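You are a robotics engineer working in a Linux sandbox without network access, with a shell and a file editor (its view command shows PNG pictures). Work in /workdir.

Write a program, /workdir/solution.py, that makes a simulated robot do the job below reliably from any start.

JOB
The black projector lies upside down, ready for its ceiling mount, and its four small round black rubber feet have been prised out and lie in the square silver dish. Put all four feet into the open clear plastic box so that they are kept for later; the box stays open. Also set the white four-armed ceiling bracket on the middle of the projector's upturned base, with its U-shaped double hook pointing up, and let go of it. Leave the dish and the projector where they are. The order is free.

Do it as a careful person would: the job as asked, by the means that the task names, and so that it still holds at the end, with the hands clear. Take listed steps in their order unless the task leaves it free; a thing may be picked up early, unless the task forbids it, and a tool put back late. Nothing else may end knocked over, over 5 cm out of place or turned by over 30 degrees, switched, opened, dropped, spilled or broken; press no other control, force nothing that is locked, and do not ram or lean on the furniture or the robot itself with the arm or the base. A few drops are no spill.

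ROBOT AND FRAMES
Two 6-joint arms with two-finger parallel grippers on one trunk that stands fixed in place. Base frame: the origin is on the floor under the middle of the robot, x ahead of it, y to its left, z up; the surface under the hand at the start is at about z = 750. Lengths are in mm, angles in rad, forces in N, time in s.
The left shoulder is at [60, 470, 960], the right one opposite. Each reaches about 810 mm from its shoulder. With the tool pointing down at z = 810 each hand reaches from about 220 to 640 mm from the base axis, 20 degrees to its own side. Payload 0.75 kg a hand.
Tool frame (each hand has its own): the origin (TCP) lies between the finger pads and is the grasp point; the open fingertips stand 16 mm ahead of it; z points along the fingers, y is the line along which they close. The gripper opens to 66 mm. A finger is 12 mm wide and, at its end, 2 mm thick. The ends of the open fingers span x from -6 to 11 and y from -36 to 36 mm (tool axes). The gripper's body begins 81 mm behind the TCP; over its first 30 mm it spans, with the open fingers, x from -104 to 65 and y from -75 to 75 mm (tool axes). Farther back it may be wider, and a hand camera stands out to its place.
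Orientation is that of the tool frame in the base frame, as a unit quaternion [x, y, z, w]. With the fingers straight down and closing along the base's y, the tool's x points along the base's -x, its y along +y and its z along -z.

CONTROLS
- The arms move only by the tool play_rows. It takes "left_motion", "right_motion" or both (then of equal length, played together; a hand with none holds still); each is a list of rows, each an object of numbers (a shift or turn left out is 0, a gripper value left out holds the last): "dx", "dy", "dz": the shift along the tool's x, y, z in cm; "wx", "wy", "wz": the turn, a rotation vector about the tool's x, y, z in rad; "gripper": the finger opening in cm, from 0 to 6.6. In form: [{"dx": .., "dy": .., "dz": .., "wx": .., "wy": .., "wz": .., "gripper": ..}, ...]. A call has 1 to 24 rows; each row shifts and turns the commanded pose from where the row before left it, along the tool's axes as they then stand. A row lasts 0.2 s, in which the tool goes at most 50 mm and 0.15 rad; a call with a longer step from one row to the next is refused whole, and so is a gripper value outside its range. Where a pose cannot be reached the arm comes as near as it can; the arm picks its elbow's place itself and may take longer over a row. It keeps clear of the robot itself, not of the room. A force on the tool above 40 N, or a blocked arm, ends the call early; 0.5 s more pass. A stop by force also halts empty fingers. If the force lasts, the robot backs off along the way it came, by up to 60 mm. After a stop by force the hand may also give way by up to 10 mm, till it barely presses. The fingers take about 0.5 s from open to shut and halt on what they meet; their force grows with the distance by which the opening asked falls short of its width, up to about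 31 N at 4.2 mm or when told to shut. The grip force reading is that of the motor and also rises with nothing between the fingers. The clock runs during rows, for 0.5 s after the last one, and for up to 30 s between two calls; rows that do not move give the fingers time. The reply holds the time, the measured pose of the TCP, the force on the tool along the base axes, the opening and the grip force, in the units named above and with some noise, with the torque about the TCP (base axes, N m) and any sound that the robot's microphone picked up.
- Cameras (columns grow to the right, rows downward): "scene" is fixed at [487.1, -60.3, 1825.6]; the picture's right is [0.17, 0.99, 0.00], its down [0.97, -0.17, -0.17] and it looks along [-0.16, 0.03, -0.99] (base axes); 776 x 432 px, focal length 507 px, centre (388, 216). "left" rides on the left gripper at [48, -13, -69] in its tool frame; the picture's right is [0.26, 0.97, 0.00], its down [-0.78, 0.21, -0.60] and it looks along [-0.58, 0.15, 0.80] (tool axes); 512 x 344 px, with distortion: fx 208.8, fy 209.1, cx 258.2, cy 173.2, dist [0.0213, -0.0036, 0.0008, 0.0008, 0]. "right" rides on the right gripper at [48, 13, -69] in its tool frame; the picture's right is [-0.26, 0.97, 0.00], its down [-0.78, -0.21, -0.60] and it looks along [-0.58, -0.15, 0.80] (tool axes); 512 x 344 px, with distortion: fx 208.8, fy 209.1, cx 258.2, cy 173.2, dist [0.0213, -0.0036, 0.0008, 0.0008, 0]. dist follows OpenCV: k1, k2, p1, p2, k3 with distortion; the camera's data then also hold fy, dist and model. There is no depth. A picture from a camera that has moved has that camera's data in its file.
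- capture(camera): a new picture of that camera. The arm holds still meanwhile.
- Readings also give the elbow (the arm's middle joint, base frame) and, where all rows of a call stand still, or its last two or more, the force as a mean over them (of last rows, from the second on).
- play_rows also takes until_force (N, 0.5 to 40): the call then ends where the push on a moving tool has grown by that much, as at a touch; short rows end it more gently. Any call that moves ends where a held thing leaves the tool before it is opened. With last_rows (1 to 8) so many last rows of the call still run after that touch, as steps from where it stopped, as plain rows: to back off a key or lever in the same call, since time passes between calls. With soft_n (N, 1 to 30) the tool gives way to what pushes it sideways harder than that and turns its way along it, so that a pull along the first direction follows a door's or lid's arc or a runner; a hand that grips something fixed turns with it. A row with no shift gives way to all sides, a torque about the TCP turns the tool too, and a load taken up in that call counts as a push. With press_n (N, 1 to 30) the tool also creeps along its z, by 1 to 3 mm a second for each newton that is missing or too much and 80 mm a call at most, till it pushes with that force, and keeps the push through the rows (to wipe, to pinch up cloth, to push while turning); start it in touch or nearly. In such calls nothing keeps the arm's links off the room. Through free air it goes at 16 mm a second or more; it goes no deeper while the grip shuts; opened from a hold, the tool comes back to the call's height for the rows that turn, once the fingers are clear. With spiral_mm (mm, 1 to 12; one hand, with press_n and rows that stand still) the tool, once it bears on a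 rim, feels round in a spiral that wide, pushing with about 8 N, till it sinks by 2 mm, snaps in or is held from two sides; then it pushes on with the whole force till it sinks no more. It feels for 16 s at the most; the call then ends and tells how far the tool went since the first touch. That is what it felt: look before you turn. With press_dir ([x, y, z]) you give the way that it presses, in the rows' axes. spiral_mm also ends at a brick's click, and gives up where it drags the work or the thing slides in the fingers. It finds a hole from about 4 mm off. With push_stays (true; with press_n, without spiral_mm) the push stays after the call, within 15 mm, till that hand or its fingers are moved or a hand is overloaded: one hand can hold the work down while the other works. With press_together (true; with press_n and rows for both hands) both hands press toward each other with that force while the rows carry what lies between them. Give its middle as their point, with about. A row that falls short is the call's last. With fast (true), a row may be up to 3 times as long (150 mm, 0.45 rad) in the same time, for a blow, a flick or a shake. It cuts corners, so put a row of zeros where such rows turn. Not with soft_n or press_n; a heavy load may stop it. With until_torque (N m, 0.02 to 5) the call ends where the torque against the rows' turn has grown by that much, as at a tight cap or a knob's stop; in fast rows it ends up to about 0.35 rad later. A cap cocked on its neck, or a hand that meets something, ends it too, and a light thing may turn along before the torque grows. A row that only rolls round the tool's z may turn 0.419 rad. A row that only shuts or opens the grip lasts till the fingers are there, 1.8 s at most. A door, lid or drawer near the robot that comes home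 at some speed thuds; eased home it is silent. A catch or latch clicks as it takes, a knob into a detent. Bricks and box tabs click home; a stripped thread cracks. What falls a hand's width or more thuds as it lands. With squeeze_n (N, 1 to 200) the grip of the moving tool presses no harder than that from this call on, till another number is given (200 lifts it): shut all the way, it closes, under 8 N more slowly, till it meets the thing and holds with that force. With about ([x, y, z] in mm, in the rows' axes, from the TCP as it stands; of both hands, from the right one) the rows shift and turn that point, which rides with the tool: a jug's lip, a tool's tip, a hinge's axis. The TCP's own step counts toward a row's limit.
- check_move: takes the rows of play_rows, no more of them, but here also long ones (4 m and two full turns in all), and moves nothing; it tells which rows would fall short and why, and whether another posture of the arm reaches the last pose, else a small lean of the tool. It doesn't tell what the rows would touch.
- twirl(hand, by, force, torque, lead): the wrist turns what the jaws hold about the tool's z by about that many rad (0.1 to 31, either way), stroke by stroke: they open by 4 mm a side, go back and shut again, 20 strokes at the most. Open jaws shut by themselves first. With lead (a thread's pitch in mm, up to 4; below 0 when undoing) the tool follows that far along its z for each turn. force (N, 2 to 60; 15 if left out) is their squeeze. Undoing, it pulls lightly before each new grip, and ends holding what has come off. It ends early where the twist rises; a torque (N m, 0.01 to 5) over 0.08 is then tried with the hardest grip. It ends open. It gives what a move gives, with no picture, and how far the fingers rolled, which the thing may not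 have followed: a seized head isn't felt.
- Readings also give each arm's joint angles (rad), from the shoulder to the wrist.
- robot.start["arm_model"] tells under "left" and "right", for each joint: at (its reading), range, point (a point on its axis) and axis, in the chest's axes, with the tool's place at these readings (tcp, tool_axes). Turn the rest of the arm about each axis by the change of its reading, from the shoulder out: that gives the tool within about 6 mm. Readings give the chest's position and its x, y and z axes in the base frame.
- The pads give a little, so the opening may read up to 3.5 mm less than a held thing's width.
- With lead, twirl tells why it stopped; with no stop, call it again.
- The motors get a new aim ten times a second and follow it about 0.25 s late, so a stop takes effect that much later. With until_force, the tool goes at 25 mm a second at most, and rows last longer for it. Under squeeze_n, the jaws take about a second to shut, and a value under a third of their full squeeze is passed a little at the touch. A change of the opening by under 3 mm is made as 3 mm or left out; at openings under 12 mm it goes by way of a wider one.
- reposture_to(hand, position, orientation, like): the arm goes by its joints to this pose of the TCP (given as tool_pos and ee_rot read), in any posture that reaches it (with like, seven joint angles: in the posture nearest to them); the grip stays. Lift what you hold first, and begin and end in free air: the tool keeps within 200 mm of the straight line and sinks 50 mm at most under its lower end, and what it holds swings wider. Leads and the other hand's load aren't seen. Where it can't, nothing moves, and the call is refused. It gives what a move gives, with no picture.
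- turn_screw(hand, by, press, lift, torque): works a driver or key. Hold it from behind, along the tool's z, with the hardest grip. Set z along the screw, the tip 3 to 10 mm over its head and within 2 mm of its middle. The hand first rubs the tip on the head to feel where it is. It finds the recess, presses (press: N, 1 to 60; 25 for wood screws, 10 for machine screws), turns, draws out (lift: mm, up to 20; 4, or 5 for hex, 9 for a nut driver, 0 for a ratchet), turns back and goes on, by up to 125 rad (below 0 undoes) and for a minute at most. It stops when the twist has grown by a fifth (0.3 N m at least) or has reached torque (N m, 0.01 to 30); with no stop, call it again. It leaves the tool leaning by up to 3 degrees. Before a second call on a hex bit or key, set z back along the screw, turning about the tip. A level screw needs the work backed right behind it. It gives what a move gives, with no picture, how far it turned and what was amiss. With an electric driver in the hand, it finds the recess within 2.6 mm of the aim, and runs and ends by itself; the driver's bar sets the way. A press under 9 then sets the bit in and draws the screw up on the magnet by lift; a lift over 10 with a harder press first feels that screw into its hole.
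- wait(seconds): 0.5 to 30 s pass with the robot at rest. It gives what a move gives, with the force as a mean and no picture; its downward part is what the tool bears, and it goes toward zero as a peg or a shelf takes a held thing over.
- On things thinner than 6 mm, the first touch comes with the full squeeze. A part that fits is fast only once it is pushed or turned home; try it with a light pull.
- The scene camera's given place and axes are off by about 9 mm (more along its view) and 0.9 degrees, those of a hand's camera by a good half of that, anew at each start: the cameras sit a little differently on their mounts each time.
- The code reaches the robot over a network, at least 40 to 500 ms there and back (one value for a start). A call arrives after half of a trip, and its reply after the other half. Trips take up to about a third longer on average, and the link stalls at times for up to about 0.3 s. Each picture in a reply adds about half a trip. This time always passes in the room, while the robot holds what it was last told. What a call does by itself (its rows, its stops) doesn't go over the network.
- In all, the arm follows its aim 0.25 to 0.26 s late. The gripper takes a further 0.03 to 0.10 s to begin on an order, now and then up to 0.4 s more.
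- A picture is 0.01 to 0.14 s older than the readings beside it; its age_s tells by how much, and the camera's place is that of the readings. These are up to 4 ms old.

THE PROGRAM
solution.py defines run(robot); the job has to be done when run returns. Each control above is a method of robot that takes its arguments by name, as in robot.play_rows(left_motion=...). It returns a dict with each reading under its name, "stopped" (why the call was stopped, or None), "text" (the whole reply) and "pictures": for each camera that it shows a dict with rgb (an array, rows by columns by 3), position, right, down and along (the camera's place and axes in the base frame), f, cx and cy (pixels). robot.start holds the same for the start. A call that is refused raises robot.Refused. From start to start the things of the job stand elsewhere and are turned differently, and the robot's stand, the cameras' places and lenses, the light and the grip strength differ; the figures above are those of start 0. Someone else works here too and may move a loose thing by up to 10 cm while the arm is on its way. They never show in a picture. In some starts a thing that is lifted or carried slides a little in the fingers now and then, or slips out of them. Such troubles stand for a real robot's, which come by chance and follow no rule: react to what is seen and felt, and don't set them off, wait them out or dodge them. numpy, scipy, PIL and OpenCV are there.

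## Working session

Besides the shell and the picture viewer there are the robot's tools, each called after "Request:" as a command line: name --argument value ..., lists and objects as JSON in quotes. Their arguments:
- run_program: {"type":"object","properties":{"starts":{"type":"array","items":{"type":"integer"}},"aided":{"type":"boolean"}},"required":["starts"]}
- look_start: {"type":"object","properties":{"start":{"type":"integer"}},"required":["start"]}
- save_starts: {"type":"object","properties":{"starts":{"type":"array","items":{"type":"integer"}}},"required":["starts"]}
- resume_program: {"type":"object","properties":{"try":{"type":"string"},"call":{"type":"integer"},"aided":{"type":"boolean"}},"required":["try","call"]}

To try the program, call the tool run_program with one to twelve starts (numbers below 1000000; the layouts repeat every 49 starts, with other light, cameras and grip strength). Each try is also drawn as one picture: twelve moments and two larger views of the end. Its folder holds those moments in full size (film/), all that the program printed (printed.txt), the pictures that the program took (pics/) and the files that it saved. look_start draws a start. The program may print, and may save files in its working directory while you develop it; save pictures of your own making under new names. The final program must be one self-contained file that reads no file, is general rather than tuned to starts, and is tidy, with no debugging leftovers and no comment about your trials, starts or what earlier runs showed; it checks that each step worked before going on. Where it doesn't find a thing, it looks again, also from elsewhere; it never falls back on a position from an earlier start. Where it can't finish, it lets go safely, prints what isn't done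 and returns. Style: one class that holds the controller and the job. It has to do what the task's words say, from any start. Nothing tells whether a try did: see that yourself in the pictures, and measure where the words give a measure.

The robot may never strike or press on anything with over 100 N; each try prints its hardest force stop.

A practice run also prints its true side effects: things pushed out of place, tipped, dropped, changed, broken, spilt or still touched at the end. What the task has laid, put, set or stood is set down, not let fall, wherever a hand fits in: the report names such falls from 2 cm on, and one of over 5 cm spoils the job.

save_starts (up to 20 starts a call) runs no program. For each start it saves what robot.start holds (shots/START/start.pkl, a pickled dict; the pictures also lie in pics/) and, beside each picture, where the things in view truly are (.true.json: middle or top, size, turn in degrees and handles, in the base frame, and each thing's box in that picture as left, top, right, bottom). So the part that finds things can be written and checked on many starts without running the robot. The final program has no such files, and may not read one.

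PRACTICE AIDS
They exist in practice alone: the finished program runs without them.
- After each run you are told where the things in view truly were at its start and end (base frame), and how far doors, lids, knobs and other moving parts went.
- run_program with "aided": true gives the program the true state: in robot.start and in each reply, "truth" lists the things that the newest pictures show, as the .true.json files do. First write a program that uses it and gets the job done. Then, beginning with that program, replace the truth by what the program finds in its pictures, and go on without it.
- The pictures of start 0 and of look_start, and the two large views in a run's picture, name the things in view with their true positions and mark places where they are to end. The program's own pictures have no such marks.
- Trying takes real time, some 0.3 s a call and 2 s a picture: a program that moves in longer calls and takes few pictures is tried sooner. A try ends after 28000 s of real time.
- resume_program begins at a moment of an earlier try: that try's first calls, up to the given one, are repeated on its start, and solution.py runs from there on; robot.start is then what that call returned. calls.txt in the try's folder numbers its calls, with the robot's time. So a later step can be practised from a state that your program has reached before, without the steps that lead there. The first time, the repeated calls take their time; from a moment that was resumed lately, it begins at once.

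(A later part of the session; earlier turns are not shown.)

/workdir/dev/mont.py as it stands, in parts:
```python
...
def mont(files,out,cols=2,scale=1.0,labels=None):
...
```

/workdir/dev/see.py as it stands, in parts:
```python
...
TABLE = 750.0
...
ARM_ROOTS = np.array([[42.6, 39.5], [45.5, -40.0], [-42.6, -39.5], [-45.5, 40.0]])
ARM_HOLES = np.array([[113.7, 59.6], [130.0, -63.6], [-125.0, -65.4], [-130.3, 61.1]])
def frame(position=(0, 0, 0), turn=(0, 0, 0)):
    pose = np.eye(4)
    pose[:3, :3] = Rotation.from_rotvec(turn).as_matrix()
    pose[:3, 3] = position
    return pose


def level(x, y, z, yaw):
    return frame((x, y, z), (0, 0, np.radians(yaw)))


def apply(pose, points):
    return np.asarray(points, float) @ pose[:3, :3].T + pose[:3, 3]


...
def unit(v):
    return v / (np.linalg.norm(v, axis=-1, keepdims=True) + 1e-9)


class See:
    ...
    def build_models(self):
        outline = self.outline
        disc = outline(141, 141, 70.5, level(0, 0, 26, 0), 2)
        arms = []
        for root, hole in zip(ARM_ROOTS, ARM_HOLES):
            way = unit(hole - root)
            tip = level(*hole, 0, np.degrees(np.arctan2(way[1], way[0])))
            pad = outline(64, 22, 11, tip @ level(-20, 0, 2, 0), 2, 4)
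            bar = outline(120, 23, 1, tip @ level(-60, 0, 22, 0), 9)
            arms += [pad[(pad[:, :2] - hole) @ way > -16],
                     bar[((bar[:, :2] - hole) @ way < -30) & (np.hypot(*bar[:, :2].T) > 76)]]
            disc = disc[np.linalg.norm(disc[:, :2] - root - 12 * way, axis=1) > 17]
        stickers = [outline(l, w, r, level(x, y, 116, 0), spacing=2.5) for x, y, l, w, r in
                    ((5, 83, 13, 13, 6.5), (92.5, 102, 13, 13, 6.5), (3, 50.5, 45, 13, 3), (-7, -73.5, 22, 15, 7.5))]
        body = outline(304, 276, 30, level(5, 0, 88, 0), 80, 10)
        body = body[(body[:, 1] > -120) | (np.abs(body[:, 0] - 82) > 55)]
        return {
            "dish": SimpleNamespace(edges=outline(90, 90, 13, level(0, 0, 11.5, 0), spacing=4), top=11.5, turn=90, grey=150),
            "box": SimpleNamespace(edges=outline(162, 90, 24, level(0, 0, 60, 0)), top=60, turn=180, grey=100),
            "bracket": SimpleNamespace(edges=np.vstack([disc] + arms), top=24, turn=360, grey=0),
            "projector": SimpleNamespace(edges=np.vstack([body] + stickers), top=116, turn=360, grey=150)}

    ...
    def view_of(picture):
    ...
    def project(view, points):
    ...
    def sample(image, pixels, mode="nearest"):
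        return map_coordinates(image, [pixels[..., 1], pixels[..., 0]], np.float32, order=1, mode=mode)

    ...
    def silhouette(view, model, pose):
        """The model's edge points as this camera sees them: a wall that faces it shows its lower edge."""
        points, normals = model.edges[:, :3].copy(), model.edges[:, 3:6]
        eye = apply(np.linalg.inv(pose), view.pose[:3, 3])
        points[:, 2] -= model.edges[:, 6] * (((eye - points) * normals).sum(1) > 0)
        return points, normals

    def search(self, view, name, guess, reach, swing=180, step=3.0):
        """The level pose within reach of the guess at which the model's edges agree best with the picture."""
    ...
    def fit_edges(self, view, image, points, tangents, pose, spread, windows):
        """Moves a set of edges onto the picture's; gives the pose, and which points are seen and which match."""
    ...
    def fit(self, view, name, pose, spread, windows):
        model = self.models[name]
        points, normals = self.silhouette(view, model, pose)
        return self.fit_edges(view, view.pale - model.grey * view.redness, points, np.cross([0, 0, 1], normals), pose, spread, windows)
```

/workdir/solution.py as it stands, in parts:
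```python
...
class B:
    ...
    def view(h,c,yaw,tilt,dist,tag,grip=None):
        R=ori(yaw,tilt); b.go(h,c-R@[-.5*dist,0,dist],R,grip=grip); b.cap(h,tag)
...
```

View /tmp/m.png

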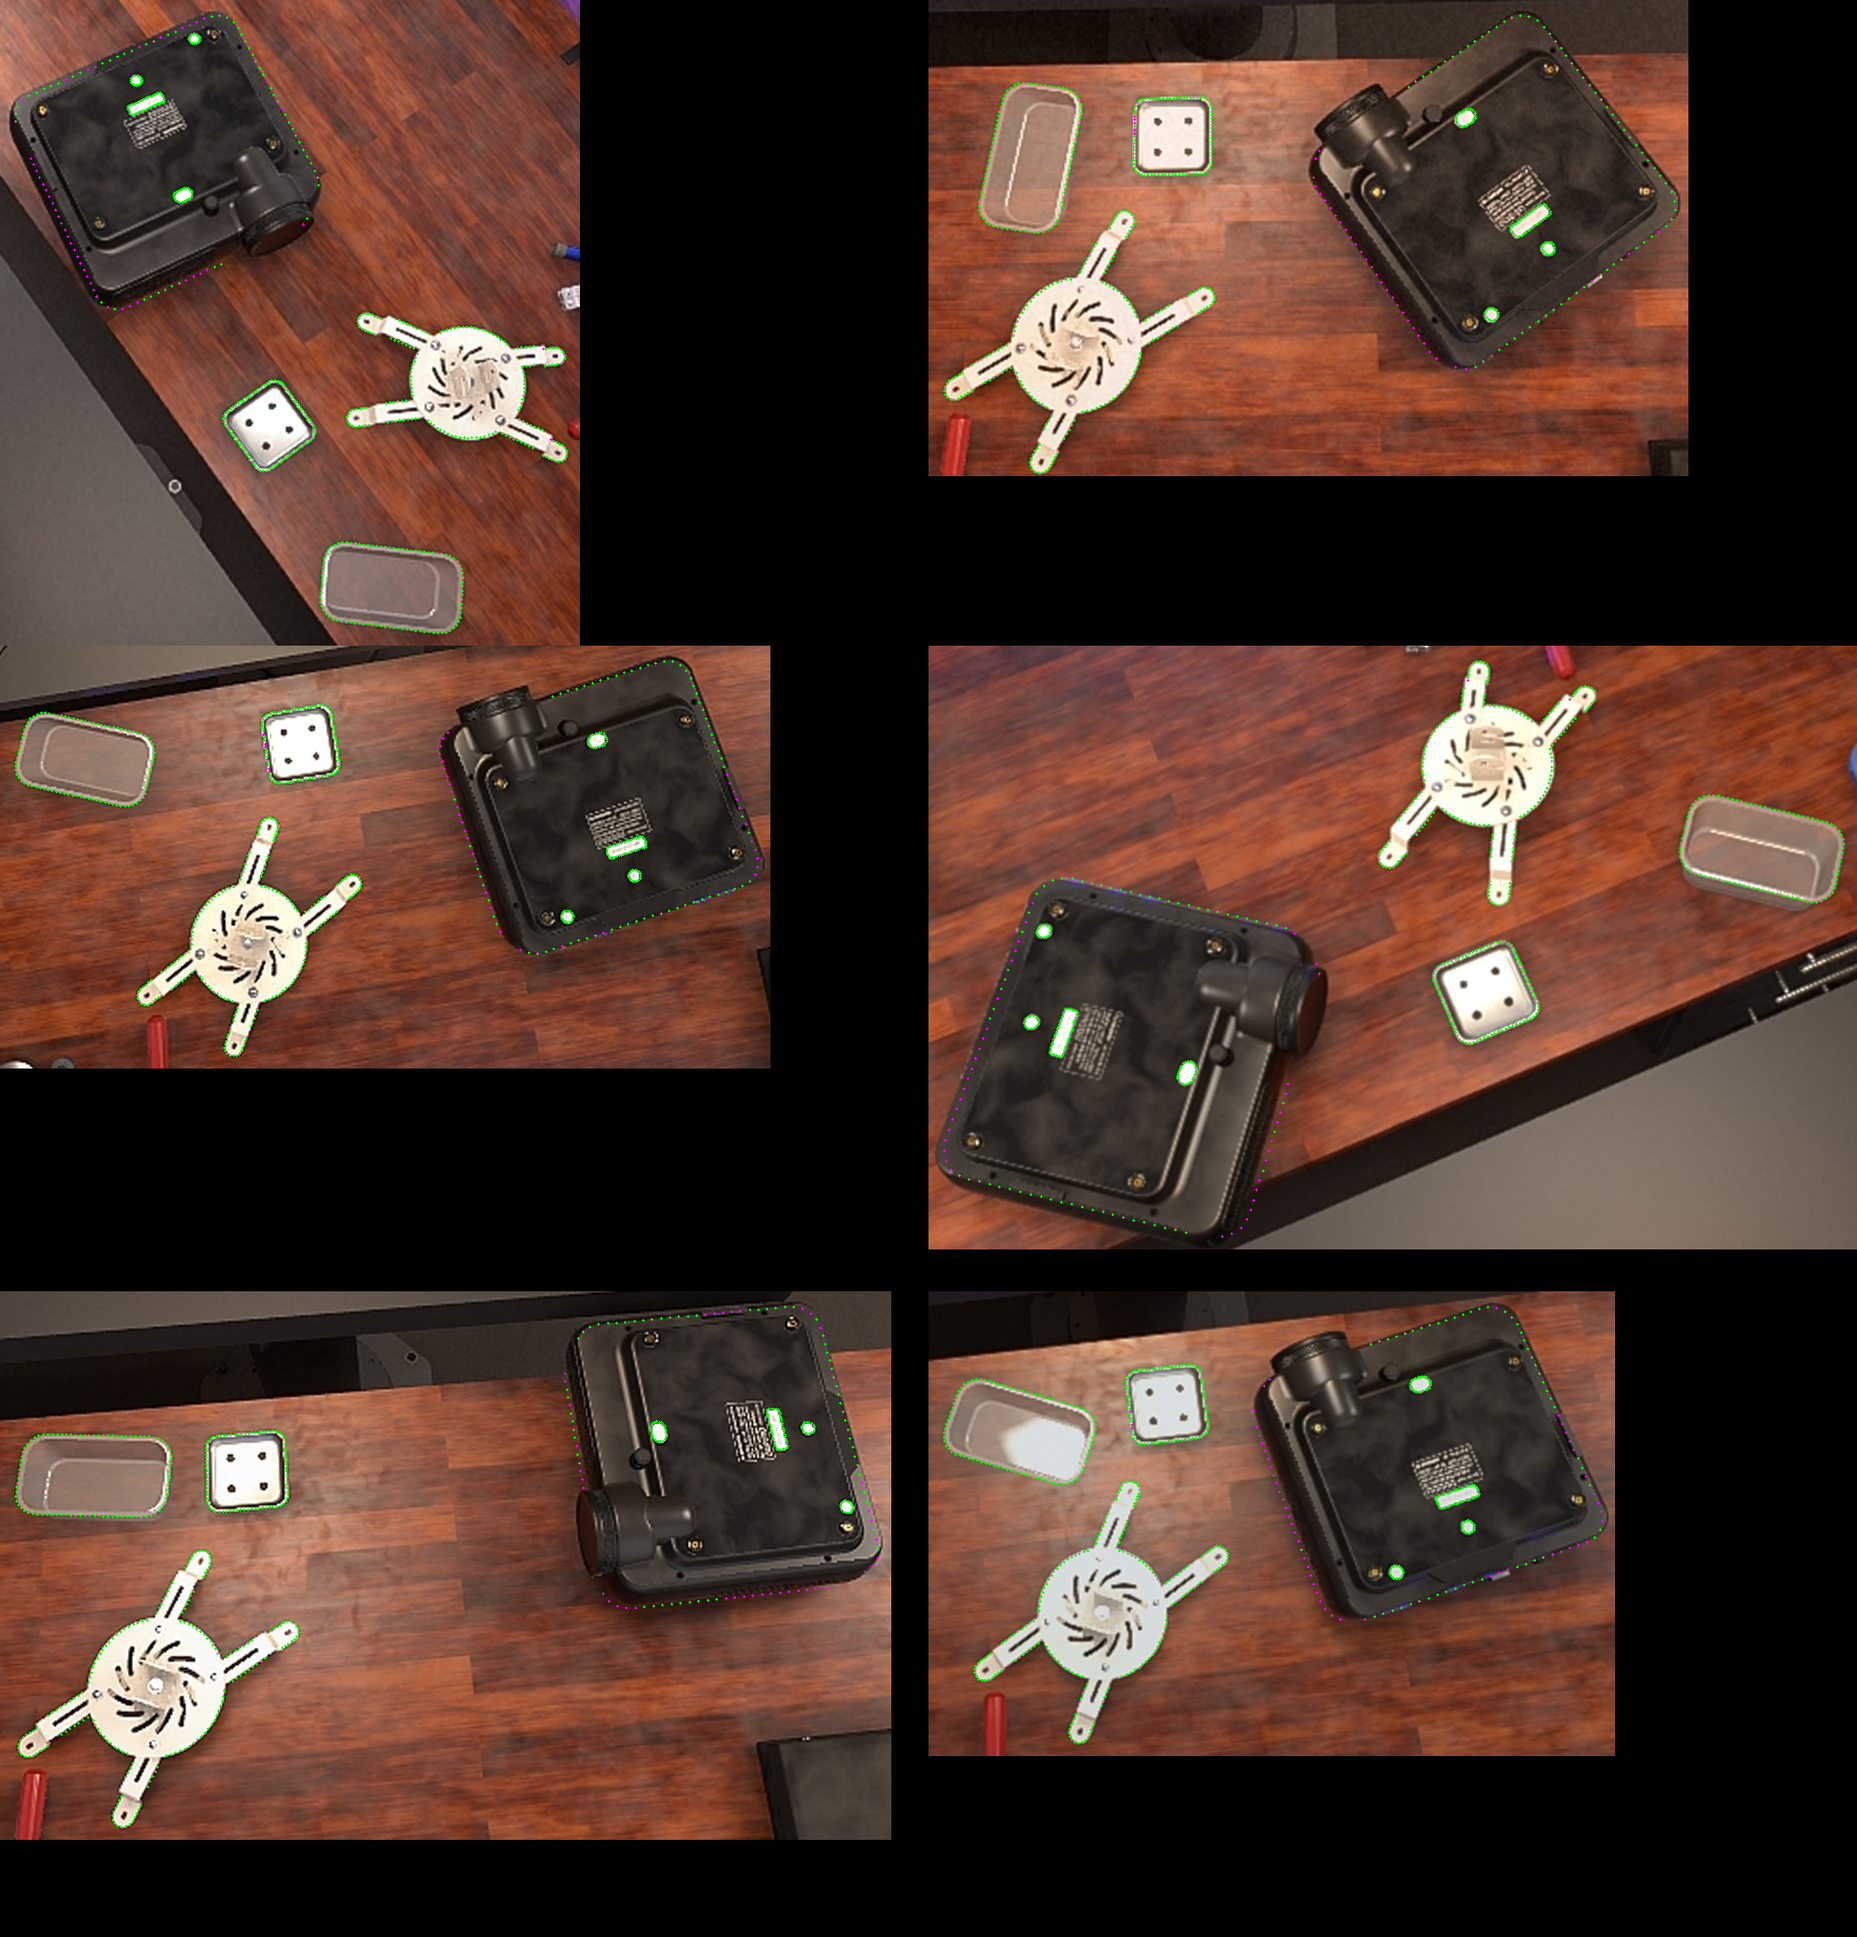

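```bash
cd /workdir && sed -i 's/level(5, 0, 88, 0), 80, 10)/level(4, 2, 86, 0), 55, 10)/' dev/see.py && cat >> dev/see.py <<'E'

    @staticmethod
    def finger_edges(opening):
        """Points and tangents along the outline of both fingers, in the tool frame."""
        points, tangents = [], []
        for s in (-1, 1):
            for start, way, stops, sense in (((-0.63, 0), (-0.358, 0.097, -1), np.linspace(2, 45, 16), 1),
                                             ((9.46, 1), (0.19, 0.462, -1), np.linspace(14, 45, 12), -1),
                                             ((9.53, 0), (0.358, 0, -1), (1.5, 3), -1),
                                             ((4.45, 0), (1, 0, 0), np.linspace(-3, 3, 5), -1)):
                way = np.array(way) * [1, s, 1]
                points += [[start[0], s * (opening / 2 + start[1]), 16.3] + stop * way for stop in stops]
                tangents += [s * sense * way] * len(stops)
        return np.array(points), np.array(tangents, float)

    def find_mount(self, view, opening):
        """view.pose is the camera's given place in the tool frame."""
        points, tangents = self.finger_edges(opening)
        dark = -view.rgb.max(2)
        across = unit(self.project(view, points + 0.2 * tangents) - self.project(view, points))[:, ::-1] * [-1, 1]
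        shifts = np.mgrid[-14:15, -14:15, -14:15].reshape(3, -1).T
        pixels = self.project(view, points + shifts[:, None])
        drop = self.sample(dark, pixels - 2.5 * across) - self.sample(dark, pixels + 2.5 * across)
        shift = shifts[np.clip(drop, -20, 40).sum(1).argmax()]
        pose, _, matched = self.fit_edges(view, dark, points - view.pose[:3, 3], tangents, frame(view.pose[:3, 3] + shift),
                                          (4, 4, 4, 0.3, 0.3, 0.3), (6, 4, 3, 2, 2))
        return np.linalg.inv(pose @ frame(-view.pose[:3, 3])) @ view.pose, matched.mean()

    def hide_fingers(self, view, tool, opening):
        sections = [[(x, y, 16.3 - d) for x in (-0.7 - 0.36 * d, 9.6 + 0.2 * d) for y in (0, out)]
                    for d, out in ((0, 2), (15, 8), (30, 15), (45, 23), (55, 60), (65, 75), (75, 75))]
        for s in (-1, 1):
            for near, far in zip(sections, sections[1:]):
                corners = apply(tool, (np.array(near + far) + [0, opening / 2, 0]) * [1, s, 1])
                cv2.fillConvexPoly(view.open, cv2.convexHull(np.int32(self.project(view, corners).round())), 0)
        view.open = cv2.erode(view.open, np.ones((5, 5)))
E
cat > dev/t_hand.py <<'E'
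import sys,time; sys.path.insert(0,'/workdir/dev')
from geo import *; from mont import mont
from see import *
S=See(); S.models=S.build_models()
N={'dish':('dish','screw dish',0),'box':('box','food box',0),'br':('bracket','ceiling bracket',44.2),'pr':('projector','projector',0)}
def tool(l,h):
    T=frame(l[h+'_tool_pos']); T[:3,:3]=Rot.from_quat(l[h+'_ee_rot']).as_matrix(); return T
ims={};out=[]
for s in (1,3,9,10,25,27):
    L=pickle.load(open(f'/workdir/runs/007_start{s}/log.pkl','rb')); st,T=start(s); M={}
    for tag,h,r,l in L:
        if tag=='fing' and l[h+'_grip_width']>60:
            v=S.view_of(r['pictures'][h]); v.pose=np.linalg.inv(tool(l,h))@v.pose; v.open[:]=1
            M[h],q=S.find_mount(v,l[h+'_grip_width']); print(s,h,'mount',M[h][:3,3]-v.pose[:3,3],round(q,2))
    for tag,h,r,l in L:
        if tag not in N: continue
        n,tn,dy=N[tag]; t=T[tn][0]; G=level(*t['centre'][:2],TABLE,t['yaw']+dy)
        v=S.view_of(r['pictures'][h]); Tl=tool(l,h); v.pose=Tl@M[h]; S.hide_fingers(v,Tl,l[h+'_grip_width'])
        P=S.search(v,n,G,60,15); sc=S.score
        P,seen,ok=S.fit(v,n,P,[20,20,12,4,4,8],(12,8,6,4,3,2,2))
        TT=G@np.linalg.inv(P)@Tl; e=np.r_[TT[:3,3]-Tl[:3,3],np.degrees(Rot.from_matrix(TT[:3,:3]@Tl[:3,:3].T).as_rotvec())]
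        out.append((s,h,n,np.array(l[h+'_joint angles']),Tl,G,P,S.dbg[4],e,ok.sum()/max(seen.sum(),1)))
        if s in(3,9): print(s,h[0],tag,np.round(e,1),f'sc {sc:.2f} seen {seen.mean():.2f} q {ok.sum()/max(seen.sum(),1):.2f}')
        im=r['pictures'][h]['rgb'][...,::-1].copy(); im[v.open==0,0]//=2; im[v.open==0,0]+=70
        for u,k,z in zip(S.dbg[0],ok,seen):
            if z: cv2.circle(im,tuple(np.round(u).astype(int)),1,(0,255,0) if k else (255,0,255),-1)
        ims.setdefault(s,[]).append(im)
for s in ims: mont(ims[s][:9]+ims[s][10:],f'/tmp/h{s}.png',4,.9)
pickle.dump(out,open('/tmp/hand.pkl','wb'))
E
export OMP_NUM_THREADS=1; python3 dev/t_hand.py
```

```text
1 right mount [-6.85 -1.1  12.44] 0.91
1 left mount [ 5.19  2.75 -0.85] 0.99
3 right mount [-5.63 -1.84  1.42] 0.96
3 left mount [ 1.27  5.58 -3.53] 0.99
3 r box [-2.3 -3.8  1.7  2.3  1.3 -4.4] sc 0.32 seen 0.35 q 1.00
3 r box [-2.5 -2.2  3.7 -1.6 -0.4 -4.8] sc 0.38 seen 0.43 q 1.00
3 r dish [ 0.7 -5.2  0.9  0.7  3.4 -3.3] sc 0.88 seen 0.90 q 1.00
3 r dish [ 3.1 -6.6  2.4  0.2  4.2 -3.2] sc 0.86 seen 0.85 q 1.00
3 r dish [-0.4 -5.   3.   0.7  3.4 -3.2] sc 0.94 seen 0.98 q 1.00
3 r br [ 3.5 -6.5  2.   2.3  4.2 -2.7] sc 0.43 seen 0.60 q 0.78
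3 r br [-1.1 -2.5  5.4  2.1  3.2 -2.9] sc 0.65 seen 0.76 q 0.80
3 r br [-2.6  6.9  1.7  1.8 -3.9 -9.9] sc 0.25 seen 0.62 q 0.50
3 r br [22.3  0.1  0.3  2.7 -2.  -8.6] sc 0.24 seen 0.68 q 0.49
3 r br [ 27.8  11.1  -5.4   2.2  -2.9 -12.5] sc 0.22 seen 0.59 q 0.51
3 l pr [  7.5 -13.5   7.6   0.3   0.8   1.5] sc 0.71 seen 0.87 q 0.86
3 l pr [17.1 -7.9  9.5  1.4  0.9  1.6] sc 0.28 seen 0.76 q 0.57
3 l dish [-2.5 -4.   0.8 -1.4  0.8  2.4] sc 0.98 seen 1.00 q 1.00
3 l dish [-3.3 -3.2  0.4 -2.1  0.6  2. ] sc 0.97 seen 1.00 q 1.00
3 l br [-1.8 -0.6  3.7 -2.1  0.9  2.3] sc 0.81 seen 1.00 q 0.85
3 l br [-3.8 -2.7  9.  -1.1 -0.1  2.8] sc 0.66 seen 1.00 q 0.88
3 l br [-1.6  1.6  3.3 -2.1  0.4  2.8] sc 0.78 seen 1.00 q 0.78
9 right mount [ 2.66  4.02 -4.1 ] 0.96
9 left mount [ 6.53 -2.67  3.11] 0.99
9 r box [ 1.7 -4.4 -0.8 -0.1 -2.3 -1.8] sc 0.47 seen 0.49 q 1.00
9 r box [ 4.  -1.2  2.2 -2.7  0.3 -2.3] sc 0.49 seen 0.52 q 1.00
9 r dish [ 3.1 -1.8 -0.8 -1.  -0.5 -2.7] sc 0.77 seen 0.81 q 1.00
9 r dish [ 4.3 -2.4  1.8 -1.5 -0.4 -3. ] sc 0.80 seen 0.83 q 1.00
9 r dish [ 2.3 -1.1 -0.1 -1.8  0.7 -3. ] sc 0.82 seen 0.85 q 1.00
9 r br [ 3.3 -1.7  1.1 -1.2  1.4 -2.8] sc 0.49 seen 0.68 q 0.75
9 r br [-2.3  1.4  1.1 -2.1  1.5 -3.2] sc 0.55 seen 0.70 q 0.76
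9 r br [-4.1  6.2  0.9  1.8  3.1 -0.5] sc 0.42 seen 0.72 q 0.75
9 r br [ 6.1 14.5  4.5  4.  -1.4 -2.5] sc 0.32 seen 0.83 q 0.59
9 r br [-4.3  2.9 -0.1 -1.   2.9 -2. ] sc 0.43 seen 0.73 q 0.73
9 l pr [19.3  7.7  7.8  3.6  0.4 -2.3] sc 0.69 seen 0.88 q 0.86
9 l pr [-5.1 -4.4 -0.4  6.2 -0.8 -4.7] sc 0.43 seen 0.77 q 0.75
9 l dish [ 9.4 -9.5 -0.9  1.9 -5.1 -3.5] sc 0.81 seen 0.83 q 1.00
9 l dish [ 9.8 -5.7 -7.3  3.  -3.2 -3.5] sc 0.91 seen 0.88 q 1.00
9 l br [ 1.9 -5.1 -1.7  3.5 -4.7 -2.6] sc 0.80 seen 0.96 q 0.88
9 l br [-3.6 -7.7 -2.   5.7 -4.3 -3.3] sc 0.49 seen 0.94 q 0.88
9 l br [-5.7 -8.8 -2.5  3.1 -4.4 -5.3] sc 0.70 seen 1.00 q 0.83
10 right mount [ 5.41  5.27 -4.9 ] 0.97
10 left mount [ 0.3   1.08 -0.4 ] 1.0
25 right mount [-5.6   3.84  2.46] 0.97
25 left mount [ 5.56  2.93 -2.59] 1.0
27 right mount [ 5.44 -1.12 -6.48] 0.97
27 left mount [ 7.67 -0.21 -7.6 ] 1.0
```

View /tmp/h9.png

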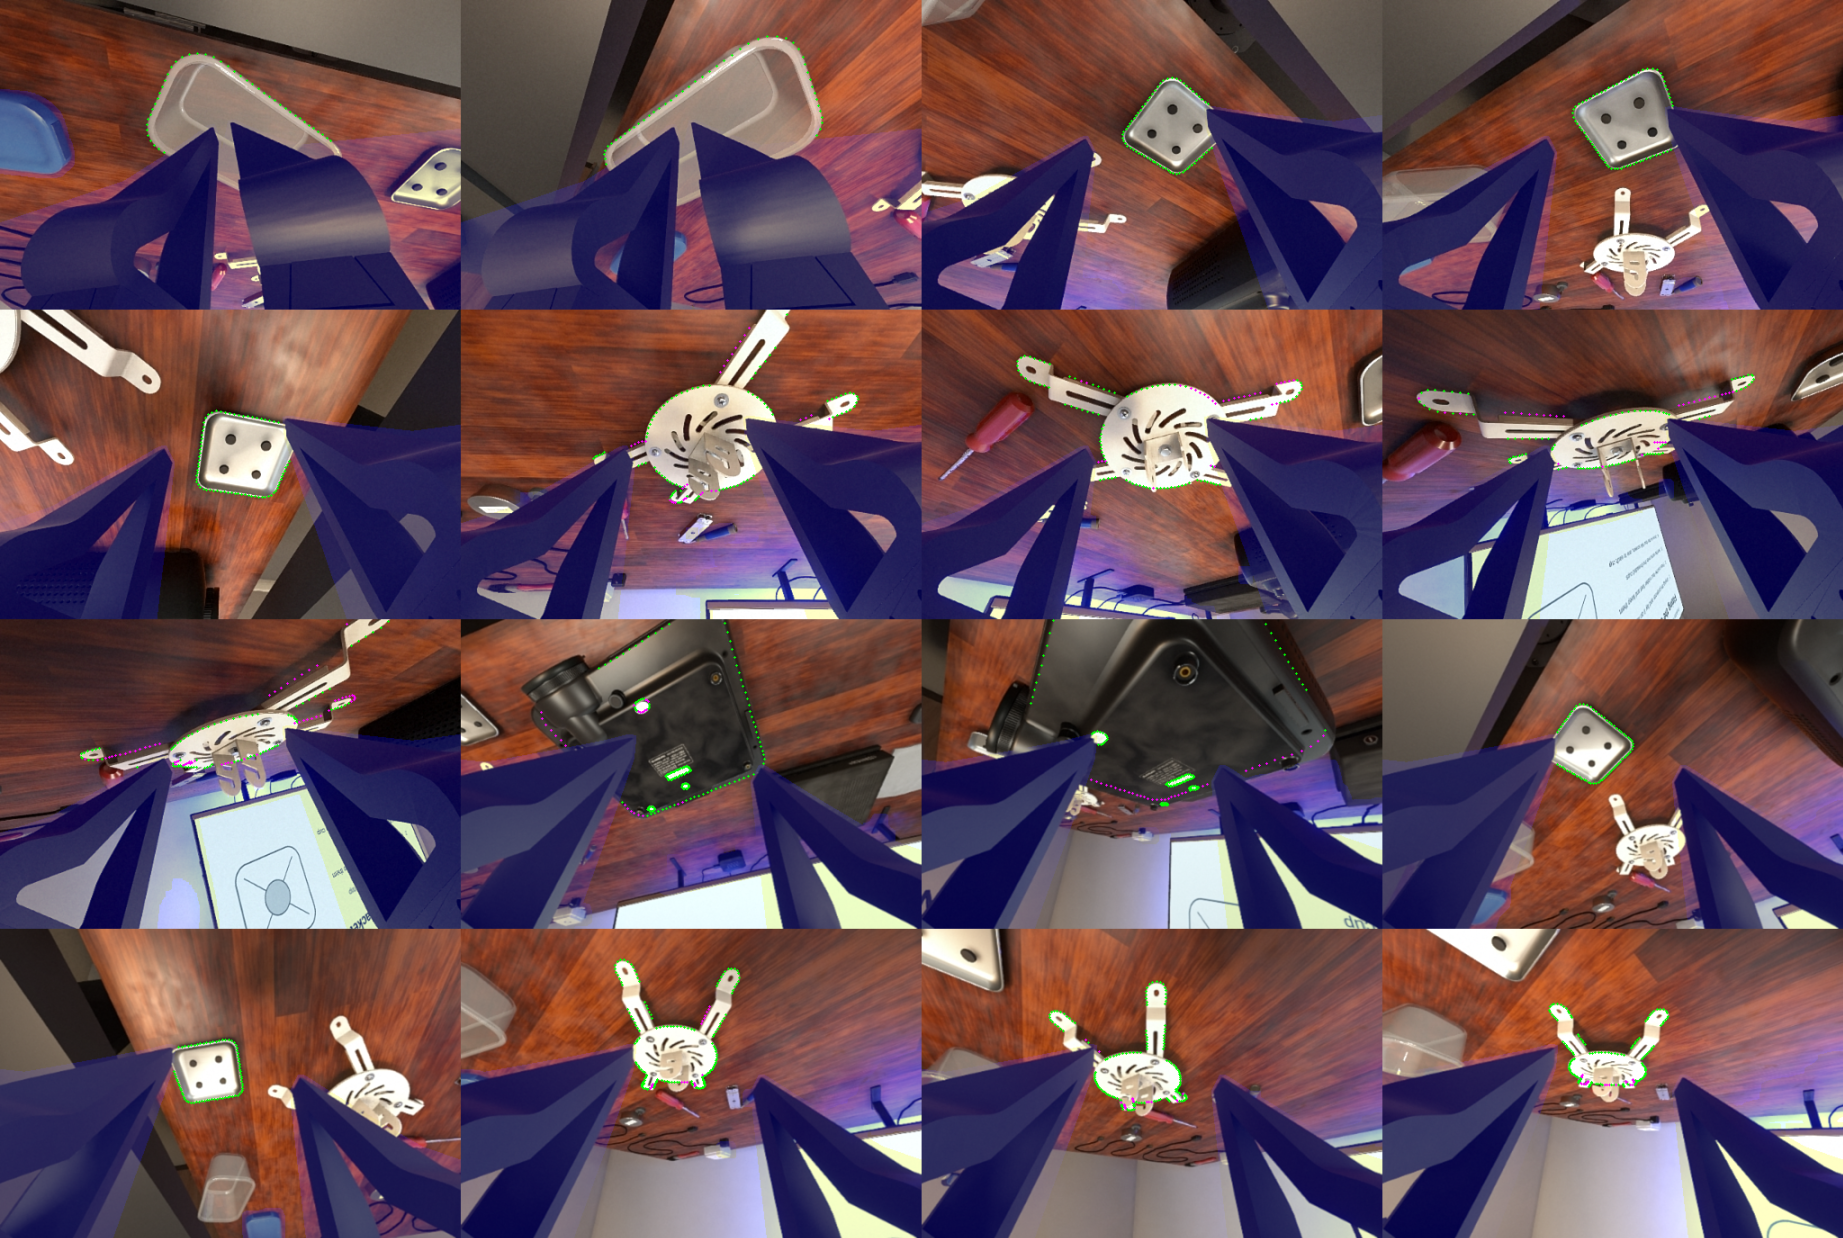

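```bash
cd /workdir && sed -i 's/tip @ level(-60, 0, 22, 0), 9)/tip @ level(-60, 0, 22, 0), 1)/' dev/see.py && cat > dev/t_bundle.py <<'E'
import sys,time; sys.path.insert(0,'/workdir/dev')
from geo import *; from mont import mont
from see import *
S=See(); S.models=S.build_models()
N={'dish':('dish','screw dish',0),'box':('box','food box',0),'br':('bracket','ceiling bracket',44.2)}
def tool(l,h):
    T=frame(l[h+'_tool_pos']); T[:3,:3]=Rot.from_quat(l[h+'_ee_rot']).as_matrix(); return T
D=[]
for s in (1,3,9,10,25,27):
    L=pickle.load(open(f'/workdir/runs/007_start{s}/log.pkl','rb')); st,T=start(s); M={}
    for tag,h,r,l in L:
        if tag=='fing' and l[h+'_grip_width']>60:
            v=S.view_of(r['pictures'][h]); v.pose=np.linalg.inv(tool(l,h))@v.pose; v.open[:]=1
            M[h],q=S.find_mount(v,l[h+'_grip_width'])
    for tag,h,r,l in L:
        if tag!='br': continue
        n,tn,dy=N[tag]; t=T[tn][0]; G=level(*t['centre'][:2],TABLE,t['yaw']+dy)
        v=S.view_of(r['pictures'][h]); Tl=tool(l,h); v.pose=Tl@M[h]; S.hide_fingers(v,Tl,l[h+'_grip_width'])
        if unit(v.pose[:3,3]-G[:3,3])[2]<.6: continue
        P=S.search(v,n,G,60,15); P,seen,ok=S.fit(v,n,P,[20,20,12,4,4,8],(12,8,6,4,3,3))
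        if ok.sum()/seen.sum()>.75: D.append([v,P,s,h])
print(len(D))
E0=S.models['bracket'].edges.copy(); z=E0[:,2]; disc=z>25; bar=(z>20)&~disc; pad=z<5
arm=np.linalg.norm(E0[:,None,:2]-ARM_HOLES,axis=2).argmin(1); way=unit(ARM_HOLES-ARM_ROOTS); perp=way[:,::-1]*[-1,1]
def edges(m):
    E=E0.copy()
    for k,g in enumerate((disc,bar,pad)): E[g,:3]+=m[k]*E[g,3:6]
    E[disc,2]+=m[3]; E[bar,2]+=m[4]
    for a in range(4):
        g=(arm==a)&~disc; E[g,:2]+=m[6+3*a:8+3*a]+perp[a]*(m[8+3*a]*((ARM_HOLES[a]-E0[g,:2])@way[a])/85)[:,None]
    return E
m=np.zeros(18)
for it in range(4):
    S.models['bracket'].edges=edges(m); O=[]
    for d in D:
        d[1],seen,ok=S.fit(d[0],'bracket',d[1],[20,20,12,4,4,8],(4,3)); O.append((S.dbg[1],S.dbg[2]*(seen&(np.abs(S.dbg[3])<2.5))[:,None]))
    def res(x):
        S.models['bracket'].edges=edges(x); o=[x[:18]*.05]
        for i,(d,(g,a)) in enumerate(zip(D,O)):
            y=x[18+6*i:24+6*i]; X,_=S.silhouette(d[0],S.models['bracket'],d[1])
            o.append(((g-S.project(d[0],apply(d[1]@frame(y[:3],y[3:]/100),X)))*a).sum(1)-x[5]*(a*a).sum(1))
        return np.concatenate(o)
    r=least_squares(res,np.r_[m,np.zeros(6*len(D))],loss='cauchy',f_scale=.5,max_nfev=8); m=r.x[:18]; print(m,np.median(np.abs(r.fun[r.fun!=0])))
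mm=m[6:].reshape(4,3); print((ARM_HOLES+mm[:,:2]).round(1).tolist(),(ARM_ROOTS+mm[:,:2]+perp*mm[:,2:]).round(1).tolist())
ims=[]
for v,P,s,h in [d for d in D if d[3]=='right'][:8]:
    c=S.project(v,apply(P,[0,0,45])).astype(int); a=np.maximum(c-60,0); im=cv2.resize(v.rgb[a[1]:a[1]+120,a[0]:a[0]+120,::-1],None,fx=4,fy=4,interpolation=cv2.INTER_CUBIC).clip(0,255).astype(np.uint8)
    an=np.linspace(0,np.pi,12); pr=np.vstack([[17.7,26],np.c_[17.7*np.cos(an),61+17.7*np.sin(an)],[-17.7,26]])
    for y in(-18,18): cv2.polylines(im,[np.int32((S.project(v,apply(P@level(0,0,0,113.8),np.c_[pr[:,0],0*pr[:,0]+y,pr[:,1]]))-a)*4+2)],False,(255,0,0),1)
    ims.append(im)
mont(ims,'/tmp/m.png',4,.8)
E
export OMP_NUM_THREADS=1; time python3 dev/t_bundle.py
```

```text
26
[  6.02   0.08   0.27   1.58   1.65   0.41   8.21   6.46  -1.06  10.24  -3.69  -1.12  -9.37  -5.15  -0.05 -10.04   5.61   0.71] 0.1823061266779637
[ 5.68 -0.19 -0.1   1.2   1.52  0.48  7.36  6.24 -1.19  9.66 -3.19 -1.33 -9.03 -4.74  0.18 -9.73  5.71  0.89] 0.18896344482812247
[  6.2   -0.07   0.13   1.61   1.84   0.41   8.21   6.98  -1.53  10.51  -3.26  -1.52  -9.43  -5.36  -0.03 -10.3    5.72   0.73] 0.18397330461065894
[ 5.89 -0.1   0.13  1.53  1.77  0.4   7.74  6.67 -1.46  9.9  -2.97 -1.53 -8.8  -5.05 -0.08 -9.67  5.44  0.75] 0.18121086188412297
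[[121.4, 66.3], [139.9, -66.6], [-133.8, -70.4], [-140.0, 66.5]] [[50.7, 44.8], [55.0, -44.4], [-51.4, -44.5], [-55.4, 44.7]]
real	0m14.344s
user	0m13.757s
sys	0m0.588s
```

View /tmp/m.png

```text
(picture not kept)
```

```bash
cd /workdir && sed -i 's/o=\[x\[:18\]\*.05\]/o=[x[:18]*.05,np.full(400,x[0])]/' dev/t_bundle.py && export OMP_NUM_THREADS=1 && python3 dev/t_bundle.py | tail -2
```

```text
[ 0.   -0.98 -0.74 -0.46  0.02  0.39 -1.64  1.42 -1.2  -1.07  1.97 -1.32  1.44  0.52  0.02  1.21  0.46  0.82] 0.1565683301100742
[[112.1, 61.0], [128.9, -61.6], [-123.6, -64.9], [-129.1, 61.6]] [[41.3, 39.8], [44.1, -39.3], [-41.2, -39.0], [-44.5, 39.7]]
```

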